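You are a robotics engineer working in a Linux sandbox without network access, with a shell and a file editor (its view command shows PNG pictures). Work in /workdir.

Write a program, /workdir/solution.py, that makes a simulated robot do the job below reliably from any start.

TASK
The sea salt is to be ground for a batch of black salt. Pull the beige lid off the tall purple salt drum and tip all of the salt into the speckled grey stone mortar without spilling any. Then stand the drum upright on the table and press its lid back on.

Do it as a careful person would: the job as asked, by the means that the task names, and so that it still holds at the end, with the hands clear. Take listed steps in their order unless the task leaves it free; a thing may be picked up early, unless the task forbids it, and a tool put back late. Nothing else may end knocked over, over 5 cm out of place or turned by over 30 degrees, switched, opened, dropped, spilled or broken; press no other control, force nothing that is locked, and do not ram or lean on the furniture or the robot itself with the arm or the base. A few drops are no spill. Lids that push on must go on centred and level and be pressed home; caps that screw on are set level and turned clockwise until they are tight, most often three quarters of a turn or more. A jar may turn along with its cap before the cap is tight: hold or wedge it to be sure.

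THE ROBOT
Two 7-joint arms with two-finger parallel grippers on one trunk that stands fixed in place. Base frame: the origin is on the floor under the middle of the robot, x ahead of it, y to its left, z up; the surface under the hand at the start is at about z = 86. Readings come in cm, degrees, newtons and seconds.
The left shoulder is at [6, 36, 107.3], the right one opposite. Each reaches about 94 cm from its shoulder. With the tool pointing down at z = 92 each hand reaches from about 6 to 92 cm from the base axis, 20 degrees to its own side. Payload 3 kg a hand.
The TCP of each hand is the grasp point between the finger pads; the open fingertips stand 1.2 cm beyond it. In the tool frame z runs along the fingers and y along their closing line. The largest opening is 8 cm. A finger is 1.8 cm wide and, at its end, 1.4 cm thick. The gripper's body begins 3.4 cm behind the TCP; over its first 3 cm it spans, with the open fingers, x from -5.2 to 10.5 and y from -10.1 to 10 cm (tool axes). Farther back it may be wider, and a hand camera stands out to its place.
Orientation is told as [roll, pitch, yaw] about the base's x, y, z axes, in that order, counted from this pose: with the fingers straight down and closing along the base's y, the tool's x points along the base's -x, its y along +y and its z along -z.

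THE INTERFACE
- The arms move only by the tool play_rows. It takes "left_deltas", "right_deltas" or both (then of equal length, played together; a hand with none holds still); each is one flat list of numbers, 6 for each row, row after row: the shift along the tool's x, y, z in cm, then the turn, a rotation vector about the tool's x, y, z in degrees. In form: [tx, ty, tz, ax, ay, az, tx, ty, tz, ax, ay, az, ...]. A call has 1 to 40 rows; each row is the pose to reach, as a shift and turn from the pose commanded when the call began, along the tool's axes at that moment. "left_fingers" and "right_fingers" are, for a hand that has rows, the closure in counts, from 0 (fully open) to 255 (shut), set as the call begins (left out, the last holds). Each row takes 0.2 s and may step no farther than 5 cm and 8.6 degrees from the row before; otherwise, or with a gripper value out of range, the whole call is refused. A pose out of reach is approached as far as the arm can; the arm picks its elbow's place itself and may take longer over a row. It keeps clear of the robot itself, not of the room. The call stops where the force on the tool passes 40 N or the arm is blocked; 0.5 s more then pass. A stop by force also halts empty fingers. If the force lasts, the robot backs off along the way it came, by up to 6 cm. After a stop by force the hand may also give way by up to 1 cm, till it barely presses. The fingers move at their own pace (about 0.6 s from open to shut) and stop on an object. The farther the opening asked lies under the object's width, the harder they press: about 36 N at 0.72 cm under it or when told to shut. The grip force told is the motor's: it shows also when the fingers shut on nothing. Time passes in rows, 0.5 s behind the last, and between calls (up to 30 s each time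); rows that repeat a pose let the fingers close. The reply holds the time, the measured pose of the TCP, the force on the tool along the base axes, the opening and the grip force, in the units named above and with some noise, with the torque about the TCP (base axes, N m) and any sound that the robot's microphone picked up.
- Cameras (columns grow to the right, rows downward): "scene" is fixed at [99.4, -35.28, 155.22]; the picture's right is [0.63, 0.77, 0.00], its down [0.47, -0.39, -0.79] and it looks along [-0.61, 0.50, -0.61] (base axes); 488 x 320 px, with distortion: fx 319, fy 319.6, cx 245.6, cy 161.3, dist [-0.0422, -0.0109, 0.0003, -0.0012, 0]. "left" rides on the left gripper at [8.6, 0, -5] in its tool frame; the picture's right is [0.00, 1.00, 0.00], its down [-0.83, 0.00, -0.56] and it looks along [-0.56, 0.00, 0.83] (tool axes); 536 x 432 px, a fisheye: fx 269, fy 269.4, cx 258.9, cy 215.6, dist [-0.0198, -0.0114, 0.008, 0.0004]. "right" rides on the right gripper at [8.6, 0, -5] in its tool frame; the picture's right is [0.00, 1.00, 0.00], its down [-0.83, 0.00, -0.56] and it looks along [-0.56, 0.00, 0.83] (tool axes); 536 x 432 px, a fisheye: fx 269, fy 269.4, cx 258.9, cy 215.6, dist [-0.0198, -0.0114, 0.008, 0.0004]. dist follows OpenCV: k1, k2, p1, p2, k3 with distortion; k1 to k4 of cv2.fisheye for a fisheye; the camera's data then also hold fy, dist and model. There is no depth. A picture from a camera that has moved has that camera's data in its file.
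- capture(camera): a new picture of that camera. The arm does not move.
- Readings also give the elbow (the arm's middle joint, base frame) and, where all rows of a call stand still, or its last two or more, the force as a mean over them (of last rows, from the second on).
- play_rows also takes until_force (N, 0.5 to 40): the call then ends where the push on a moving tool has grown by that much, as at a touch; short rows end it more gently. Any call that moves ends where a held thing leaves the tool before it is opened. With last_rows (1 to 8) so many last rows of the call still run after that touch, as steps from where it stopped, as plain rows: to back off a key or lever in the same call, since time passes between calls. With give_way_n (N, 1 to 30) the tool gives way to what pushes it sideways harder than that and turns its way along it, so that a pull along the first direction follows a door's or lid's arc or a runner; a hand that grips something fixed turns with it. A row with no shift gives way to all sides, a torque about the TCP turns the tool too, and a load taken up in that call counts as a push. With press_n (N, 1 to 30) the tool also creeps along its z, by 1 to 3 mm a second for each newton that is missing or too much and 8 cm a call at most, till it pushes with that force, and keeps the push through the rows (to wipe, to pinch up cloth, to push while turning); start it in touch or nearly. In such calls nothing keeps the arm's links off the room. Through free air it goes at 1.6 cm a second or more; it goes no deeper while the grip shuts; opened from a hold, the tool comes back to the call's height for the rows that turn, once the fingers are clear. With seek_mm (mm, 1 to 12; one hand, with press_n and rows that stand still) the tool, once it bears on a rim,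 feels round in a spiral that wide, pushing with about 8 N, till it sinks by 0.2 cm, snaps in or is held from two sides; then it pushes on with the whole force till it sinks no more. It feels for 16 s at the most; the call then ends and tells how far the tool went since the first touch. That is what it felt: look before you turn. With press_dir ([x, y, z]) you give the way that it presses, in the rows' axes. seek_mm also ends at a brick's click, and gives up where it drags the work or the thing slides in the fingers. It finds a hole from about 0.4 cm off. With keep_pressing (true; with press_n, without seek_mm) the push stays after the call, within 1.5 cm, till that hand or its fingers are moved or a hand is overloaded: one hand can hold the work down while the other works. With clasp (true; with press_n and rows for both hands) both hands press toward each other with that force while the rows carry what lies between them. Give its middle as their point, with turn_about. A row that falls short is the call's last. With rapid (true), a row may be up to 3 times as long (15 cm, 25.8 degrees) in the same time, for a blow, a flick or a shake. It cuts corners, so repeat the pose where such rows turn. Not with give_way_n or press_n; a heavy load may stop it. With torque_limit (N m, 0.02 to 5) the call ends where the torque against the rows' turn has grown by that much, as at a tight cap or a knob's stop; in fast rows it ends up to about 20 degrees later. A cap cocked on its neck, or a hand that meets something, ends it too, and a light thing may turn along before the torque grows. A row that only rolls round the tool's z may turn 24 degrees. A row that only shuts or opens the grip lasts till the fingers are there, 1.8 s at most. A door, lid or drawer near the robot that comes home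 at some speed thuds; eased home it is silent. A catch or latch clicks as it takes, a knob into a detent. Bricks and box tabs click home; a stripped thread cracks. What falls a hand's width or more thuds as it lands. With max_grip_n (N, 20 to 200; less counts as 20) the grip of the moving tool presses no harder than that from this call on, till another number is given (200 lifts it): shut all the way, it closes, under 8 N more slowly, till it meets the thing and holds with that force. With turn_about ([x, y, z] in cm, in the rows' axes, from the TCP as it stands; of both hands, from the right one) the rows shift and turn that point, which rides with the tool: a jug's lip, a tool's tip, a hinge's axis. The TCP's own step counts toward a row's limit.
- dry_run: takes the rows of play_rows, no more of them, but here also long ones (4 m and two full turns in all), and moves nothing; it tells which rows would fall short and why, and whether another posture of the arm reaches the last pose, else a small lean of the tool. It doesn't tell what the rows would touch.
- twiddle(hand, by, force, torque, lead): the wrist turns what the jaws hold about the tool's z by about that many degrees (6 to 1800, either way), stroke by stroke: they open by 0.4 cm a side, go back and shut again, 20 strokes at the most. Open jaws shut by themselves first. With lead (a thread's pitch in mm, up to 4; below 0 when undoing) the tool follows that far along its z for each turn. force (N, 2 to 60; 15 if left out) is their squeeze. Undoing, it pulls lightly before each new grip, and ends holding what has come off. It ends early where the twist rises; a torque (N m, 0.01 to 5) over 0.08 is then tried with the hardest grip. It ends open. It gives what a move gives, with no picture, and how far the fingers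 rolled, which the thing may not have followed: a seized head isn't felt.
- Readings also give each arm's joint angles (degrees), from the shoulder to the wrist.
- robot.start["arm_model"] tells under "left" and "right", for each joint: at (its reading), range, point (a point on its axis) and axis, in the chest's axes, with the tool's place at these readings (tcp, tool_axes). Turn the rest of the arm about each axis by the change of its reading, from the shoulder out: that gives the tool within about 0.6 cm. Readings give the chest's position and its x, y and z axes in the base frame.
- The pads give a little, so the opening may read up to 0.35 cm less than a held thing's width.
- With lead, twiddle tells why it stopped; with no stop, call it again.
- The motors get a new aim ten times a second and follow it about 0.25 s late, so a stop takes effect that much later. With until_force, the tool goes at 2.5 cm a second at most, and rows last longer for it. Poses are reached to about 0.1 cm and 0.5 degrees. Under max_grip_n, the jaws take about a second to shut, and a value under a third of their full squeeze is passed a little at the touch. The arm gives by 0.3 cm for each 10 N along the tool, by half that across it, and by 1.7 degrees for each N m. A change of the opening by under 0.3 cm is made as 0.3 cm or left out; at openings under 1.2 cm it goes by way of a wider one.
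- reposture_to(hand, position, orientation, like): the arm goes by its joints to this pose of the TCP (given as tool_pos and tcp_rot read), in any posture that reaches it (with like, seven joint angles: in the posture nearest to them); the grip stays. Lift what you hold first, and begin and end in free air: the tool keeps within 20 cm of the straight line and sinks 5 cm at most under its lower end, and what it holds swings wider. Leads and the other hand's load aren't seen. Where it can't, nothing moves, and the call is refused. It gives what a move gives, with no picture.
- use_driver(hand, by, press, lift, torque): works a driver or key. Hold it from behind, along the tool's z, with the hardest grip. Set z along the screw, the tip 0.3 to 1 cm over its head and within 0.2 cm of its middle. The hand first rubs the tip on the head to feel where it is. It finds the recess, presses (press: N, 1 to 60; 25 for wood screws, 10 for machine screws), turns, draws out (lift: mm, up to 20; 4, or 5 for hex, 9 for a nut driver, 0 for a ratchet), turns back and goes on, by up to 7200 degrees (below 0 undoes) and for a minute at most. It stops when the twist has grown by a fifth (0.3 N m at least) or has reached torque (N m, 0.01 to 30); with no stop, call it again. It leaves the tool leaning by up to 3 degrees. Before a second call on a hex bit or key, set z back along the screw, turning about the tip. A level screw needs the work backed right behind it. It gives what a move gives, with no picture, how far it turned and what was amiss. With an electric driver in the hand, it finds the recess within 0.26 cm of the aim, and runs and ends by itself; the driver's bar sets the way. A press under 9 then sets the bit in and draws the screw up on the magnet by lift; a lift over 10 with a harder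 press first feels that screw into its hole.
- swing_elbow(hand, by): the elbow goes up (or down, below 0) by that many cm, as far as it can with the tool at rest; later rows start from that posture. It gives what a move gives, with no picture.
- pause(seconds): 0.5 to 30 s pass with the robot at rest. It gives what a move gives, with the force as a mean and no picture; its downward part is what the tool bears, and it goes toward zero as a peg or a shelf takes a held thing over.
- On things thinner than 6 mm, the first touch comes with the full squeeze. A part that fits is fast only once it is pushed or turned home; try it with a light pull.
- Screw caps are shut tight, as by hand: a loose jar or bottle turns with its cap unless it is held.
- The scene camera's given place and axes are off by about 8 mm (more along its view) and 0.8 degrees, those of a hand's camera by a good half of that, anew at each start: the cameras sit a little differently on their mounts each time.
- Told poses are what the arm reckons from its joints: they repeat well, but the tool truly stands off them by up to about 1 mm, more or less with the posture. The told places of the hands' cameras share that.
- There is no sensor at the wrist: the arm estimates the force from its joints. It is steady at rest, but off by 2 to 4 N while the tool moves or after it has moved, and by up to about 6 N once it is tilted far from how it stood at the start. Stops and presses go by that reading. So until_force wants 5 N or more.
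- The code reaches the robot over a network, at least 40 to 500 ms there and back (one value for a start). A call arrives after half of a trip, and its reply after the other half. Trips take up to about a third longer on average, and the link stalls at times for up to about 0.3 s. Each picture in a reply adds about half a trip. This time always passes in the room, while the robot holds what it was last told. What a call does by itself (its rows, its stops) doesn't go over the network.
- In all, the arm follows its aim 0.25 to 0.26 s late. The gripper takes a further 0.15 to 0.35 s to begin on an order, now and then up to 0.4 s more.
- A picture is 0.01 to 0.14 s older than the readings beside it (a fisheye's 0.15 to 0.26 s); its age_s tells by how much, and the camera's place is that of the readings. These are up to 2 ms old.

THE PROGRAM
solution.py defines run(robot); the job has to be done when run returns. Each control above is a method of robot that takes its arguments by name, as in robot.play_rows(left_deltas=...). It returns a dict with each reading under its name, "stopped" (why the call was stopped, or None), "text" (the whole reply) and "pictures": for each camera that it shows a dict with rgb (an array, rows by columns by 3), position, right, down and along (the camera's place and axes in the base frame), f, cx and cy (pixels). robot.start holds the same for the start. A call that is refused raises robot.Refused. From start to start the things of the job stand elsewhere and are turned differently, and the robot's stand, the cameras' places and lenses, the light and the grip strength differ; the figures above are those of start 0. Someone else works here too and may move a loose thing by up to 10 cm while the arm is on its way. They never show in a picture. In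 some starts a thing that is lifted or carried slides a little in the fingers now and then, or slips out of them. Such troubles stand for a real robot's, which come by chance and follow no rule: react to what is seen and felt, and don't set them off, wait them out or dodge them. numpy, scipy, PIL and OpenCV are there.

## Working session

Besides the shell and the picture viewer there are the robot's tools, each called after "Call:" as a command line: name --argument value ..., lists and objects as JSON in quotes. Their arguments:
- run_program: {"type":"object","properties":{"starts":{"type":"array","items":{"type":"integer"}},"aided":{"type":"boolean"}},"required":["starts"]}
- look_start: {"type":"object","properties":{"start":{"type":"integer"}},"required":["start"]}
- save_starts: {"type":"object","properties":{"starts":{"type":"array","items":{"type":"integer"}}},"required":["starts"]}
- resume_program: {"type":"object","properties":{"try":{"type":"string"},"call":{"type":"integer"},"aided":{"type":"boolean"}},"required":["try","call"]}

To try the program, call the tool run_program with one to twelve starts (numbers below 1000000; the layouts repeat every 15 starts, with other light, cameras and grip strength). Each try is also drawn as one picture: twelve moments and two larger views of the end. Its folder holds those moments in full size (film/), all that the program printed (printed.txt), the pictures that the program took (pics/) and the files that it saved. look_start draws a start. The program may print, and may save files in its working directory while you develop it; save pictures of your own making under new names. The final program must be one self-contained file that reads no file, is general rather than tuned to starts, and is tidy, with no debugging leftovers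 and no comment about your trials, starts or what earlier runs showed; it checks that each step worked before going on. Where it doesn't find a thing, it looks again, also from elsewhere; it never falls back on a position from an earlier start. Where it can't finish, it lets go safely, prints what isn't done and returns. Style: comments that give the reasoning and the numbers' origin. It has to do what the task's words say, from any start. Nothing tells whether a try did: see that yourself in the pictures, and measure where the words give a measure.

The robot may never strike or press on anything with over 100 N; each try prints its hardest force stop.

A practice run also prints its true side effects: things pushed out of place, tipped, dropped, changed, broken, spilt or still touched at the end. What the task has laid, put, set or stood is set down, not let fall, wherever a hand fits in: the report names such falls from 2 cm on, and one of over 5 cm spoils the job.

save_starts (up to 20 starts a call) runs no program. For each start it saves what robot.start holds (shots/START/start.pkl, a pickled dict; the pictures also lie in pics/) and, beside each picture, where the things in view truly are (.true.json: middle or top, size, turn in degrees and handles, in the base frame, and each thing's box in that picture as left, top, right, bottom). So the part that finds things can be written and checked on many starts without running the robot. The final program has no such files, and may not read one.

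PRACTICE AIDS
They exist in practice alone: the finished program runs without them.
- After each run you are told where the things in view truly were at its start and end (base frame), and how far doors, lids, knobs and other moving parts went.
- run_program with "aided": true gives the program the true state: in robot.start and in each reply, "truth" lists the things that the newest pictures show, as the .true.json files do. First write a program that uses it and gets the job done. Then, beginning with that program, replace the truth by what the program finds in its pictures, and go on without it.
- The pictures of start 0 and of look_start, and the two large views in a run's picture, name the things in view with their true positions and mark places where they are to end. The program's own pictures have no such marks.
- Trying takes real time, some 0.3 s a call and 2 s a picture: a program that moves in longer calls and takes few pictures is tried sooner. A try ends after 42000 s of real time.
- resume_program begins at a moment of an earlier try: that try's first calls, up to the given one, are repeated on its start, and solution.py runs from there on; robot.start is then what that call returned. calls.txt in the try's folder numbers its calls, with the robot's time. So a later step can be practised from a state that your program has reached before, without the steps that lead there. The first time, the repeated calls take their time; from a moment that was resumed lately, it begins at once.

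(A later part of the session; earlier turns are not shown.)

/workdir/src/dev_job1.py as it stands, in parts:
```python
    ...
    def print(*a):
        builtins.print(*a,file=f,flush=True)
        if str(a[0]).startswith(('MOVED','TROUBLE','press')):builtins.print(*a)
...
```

```bash
cd /workdir && md5sum solution.py solution_v4.py && cat c38.py && python3 c38.py 028 && ls -la v.png v2.png
```

```text
42a6476c8a5a2a909ef1c36df3158be9  solution.py
42a6476c8a5a2a909ef1c36df3158be9  solution_v4.py
import sys,glob,cv2,numpy as np,json
A=[];B=[]
for run in sorted(glob.glob(f'runs/{sys.argv[1]}_start*')):
    R=sorted(glob.glob(run+'/pics/*_right.png'))
    peek=cv2.imread(R[-3]);end=cv2.imread(R[-1])
    a=cv2.resize((255*(peek[20:260,140:380]/255.)**.7).astype(np.uint8),(260,260),interpolation=cv2.INTER_CUBIC);cv2.putText(a,run.split('start')[1],(4,18),0,.6,(255,255,255),2);A.append(a)
    cv2.putText(end,run.split('start')[1],(4,22),0,.7,(255,255,255),2);B.append(end[:360,20:516])
g=lambda L,n:np.vstack([np.hstack(L[i:i+n]) for i in range(0,len(L),n)])
cv2.imwrite('v.png',g(A,6));cv2.imwrite('v2.png',g(B,4))
-rw-r--r-- 1 agent agent 1100565 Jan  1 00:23 v.png
-rw-r--r-- 1 agent agent 3649152 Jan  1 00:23 v2.png
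```

View /workdir/v.png

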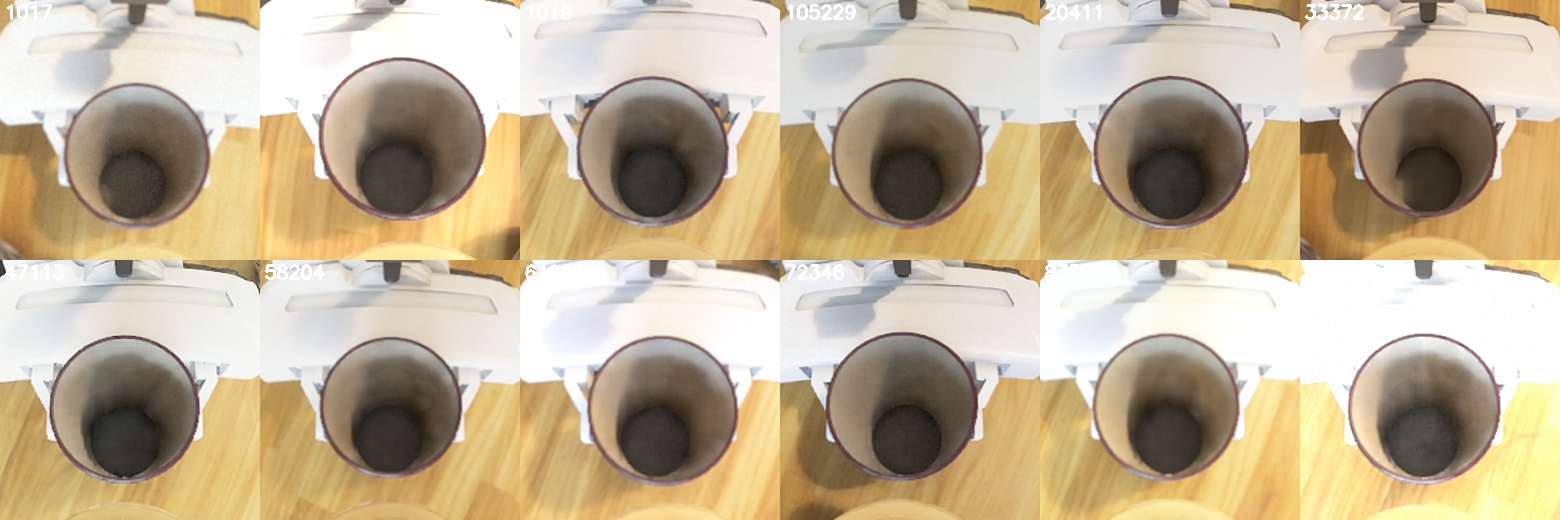

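View /workdir/v2.png

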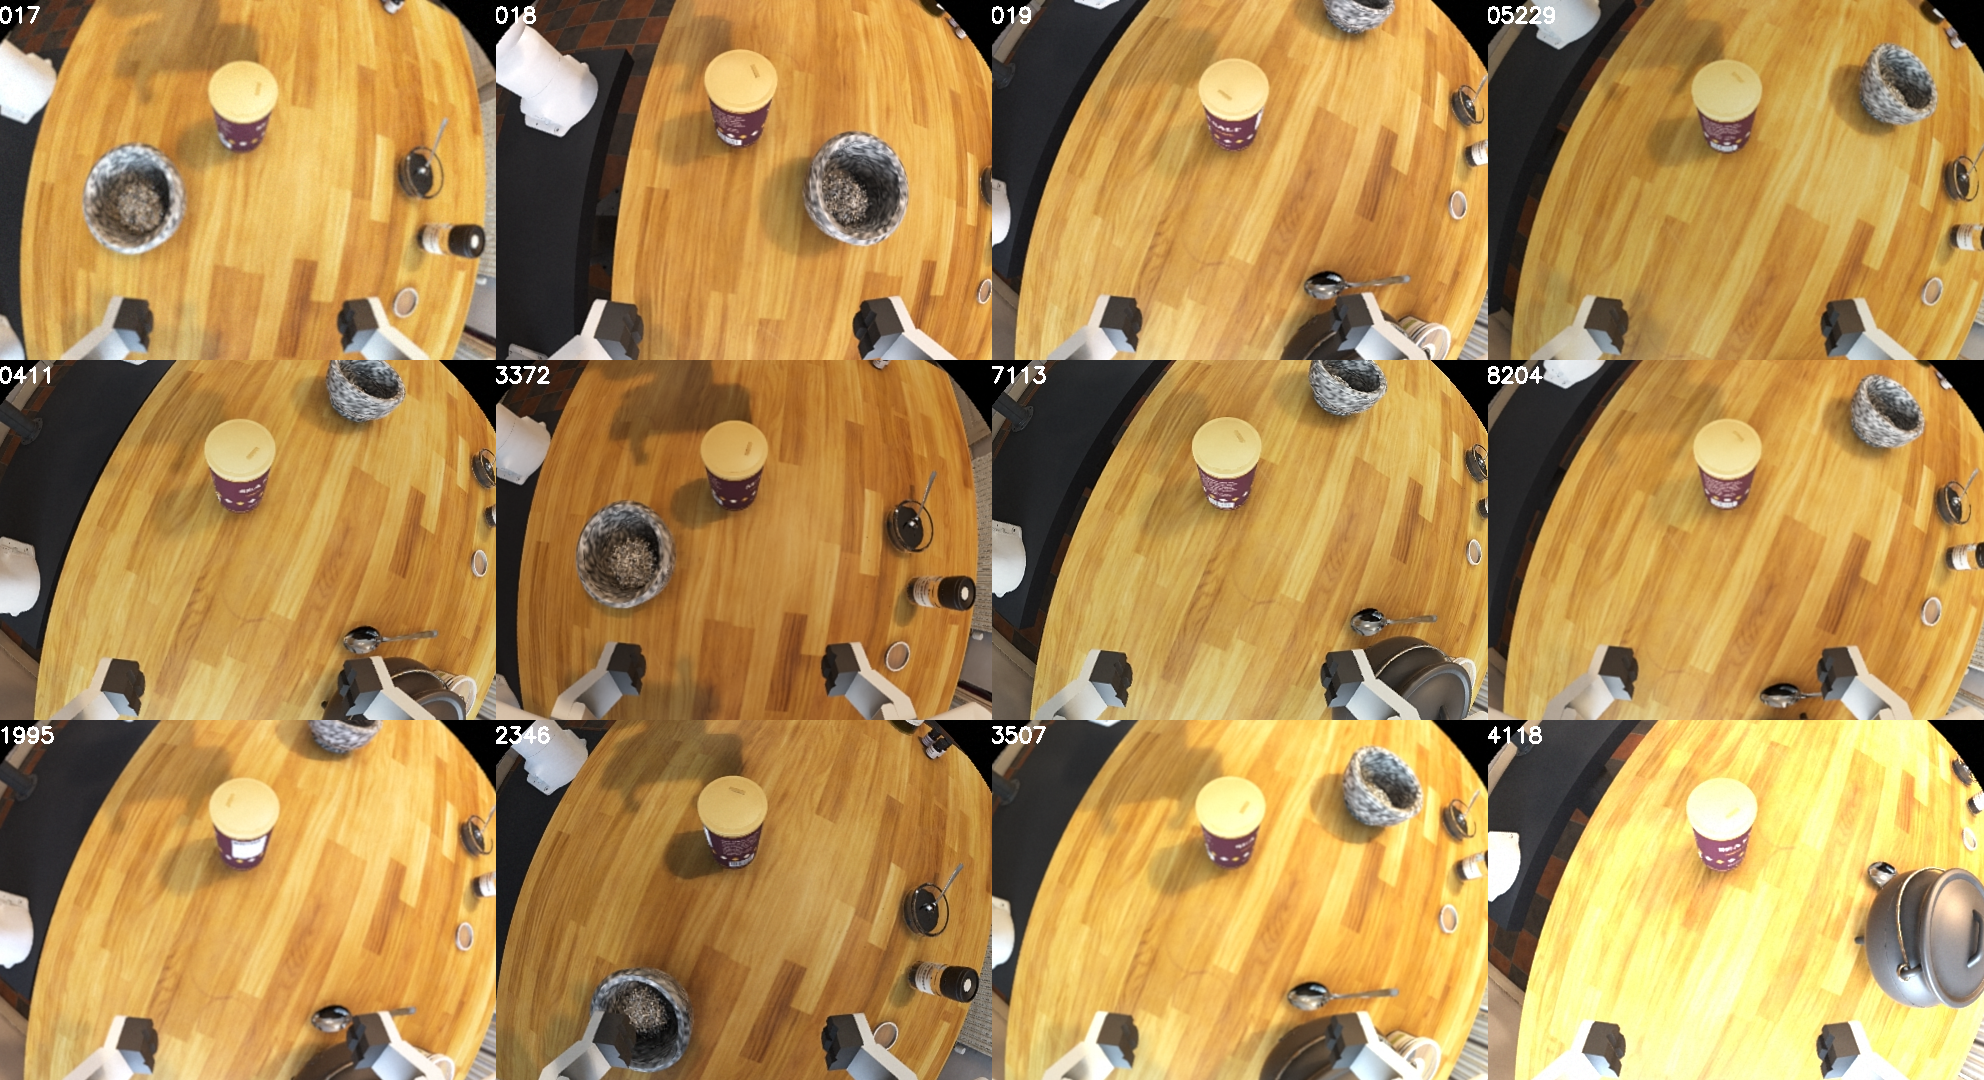

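```bash
cd /workdir && ls runs | sed 's/_start.*//' | uniq -c | tail -30; for d in runs/027_start* runs/028_start*; do echo "== $d: $(cat $d/printed.txt | tr '\n' '|' | cut -c1-260)"; done; ls runs/028_start20411; python3 -c "import ast;ast.parse(open('solution.py').read());print('ok')"; grep -n "open(\|truth\|pickle\|imread\|imwrite" solution.py
```

```text
      1 002
      1 003
      1 004
      1 005
      2 006
     12 007
     12 008
      1 009
      2 010
      2 011
     12 012
     12 013
      1 014
      1 015
      1 016
      4 017
      6 018
      1 019
      6 020
      8 021
     12 022
      1 023
      1 024
     12 025
     12 026
     12 027
     12 028
== runs/027_start1005: The salt is in the mortar, and the drum stands shut.|
== runs/027_start1006: The salt is in the mortar, and the drum stands shut.|
== runs/027_start1007: The salt is in the mortar, and the drum stands shut.|
== runs/027_start1008: The salt is in the mortar, and the drum stands shut.|
== runs/027_start1009: The salt is in the mortar, and the drum stands shut.|
== runs/027_start1010: The salt is in the mortar, and the drum stands shut.|
== runs/027_start1011: The salt is in the mortar, and the drum stands shut.|
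== runs/027_start1012: The salt is in the mortar, and the drum stands shut.|
== runs/027_start1013: The salt is in the mortar, and the drum stands shut.|
== runs/027_start1014: The salt is in the mortar, and the drum stands shut.|
== runs/027_start1015: The salt is in the mortar, and the drum stands shut.|
== runs/027_start1016: The salt is in the mortar, and the drum stands shut.|
== runs/028_start1017: The salt is in the mortar, and the drum stands shut.|
== runs/028_start1018: The salt is in the mortar, and the drum stands shut.|
== runs/028_start1019: The salt is in the mortar, and the drum stands shut.|
== runs/028_start105229: The salt is in the mortar, and the drum stands shut.|
== runs/028_start20411: Trouble: reposture_to was refused: it found no way there; nothing moved.|The salt is in the mortar, and the drum stands shut.|
== runs/028_start33372: The salt is in the mortar, and the drum stands shut.|
== runs/028_start47113: The salt is in the mortar, and the drum stands shut.|
== runs/028_start58204: The salt is in the mortar, and the drum stands shut.|
== runs/028_start61995: The salt is in the mortar, and the drum stands shut.|
== runs/028_start72346: The salt is in the mortar, and the drum stands shut.|
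== runs/028_start83507: The salt is in the mortar, and the drum stands shut.|
== runs/028_start94118: The salt is in the mortar, and the drum stands shut.|
calls.txt
film
film.png
pics
printed.txt
solution.py
ok
```

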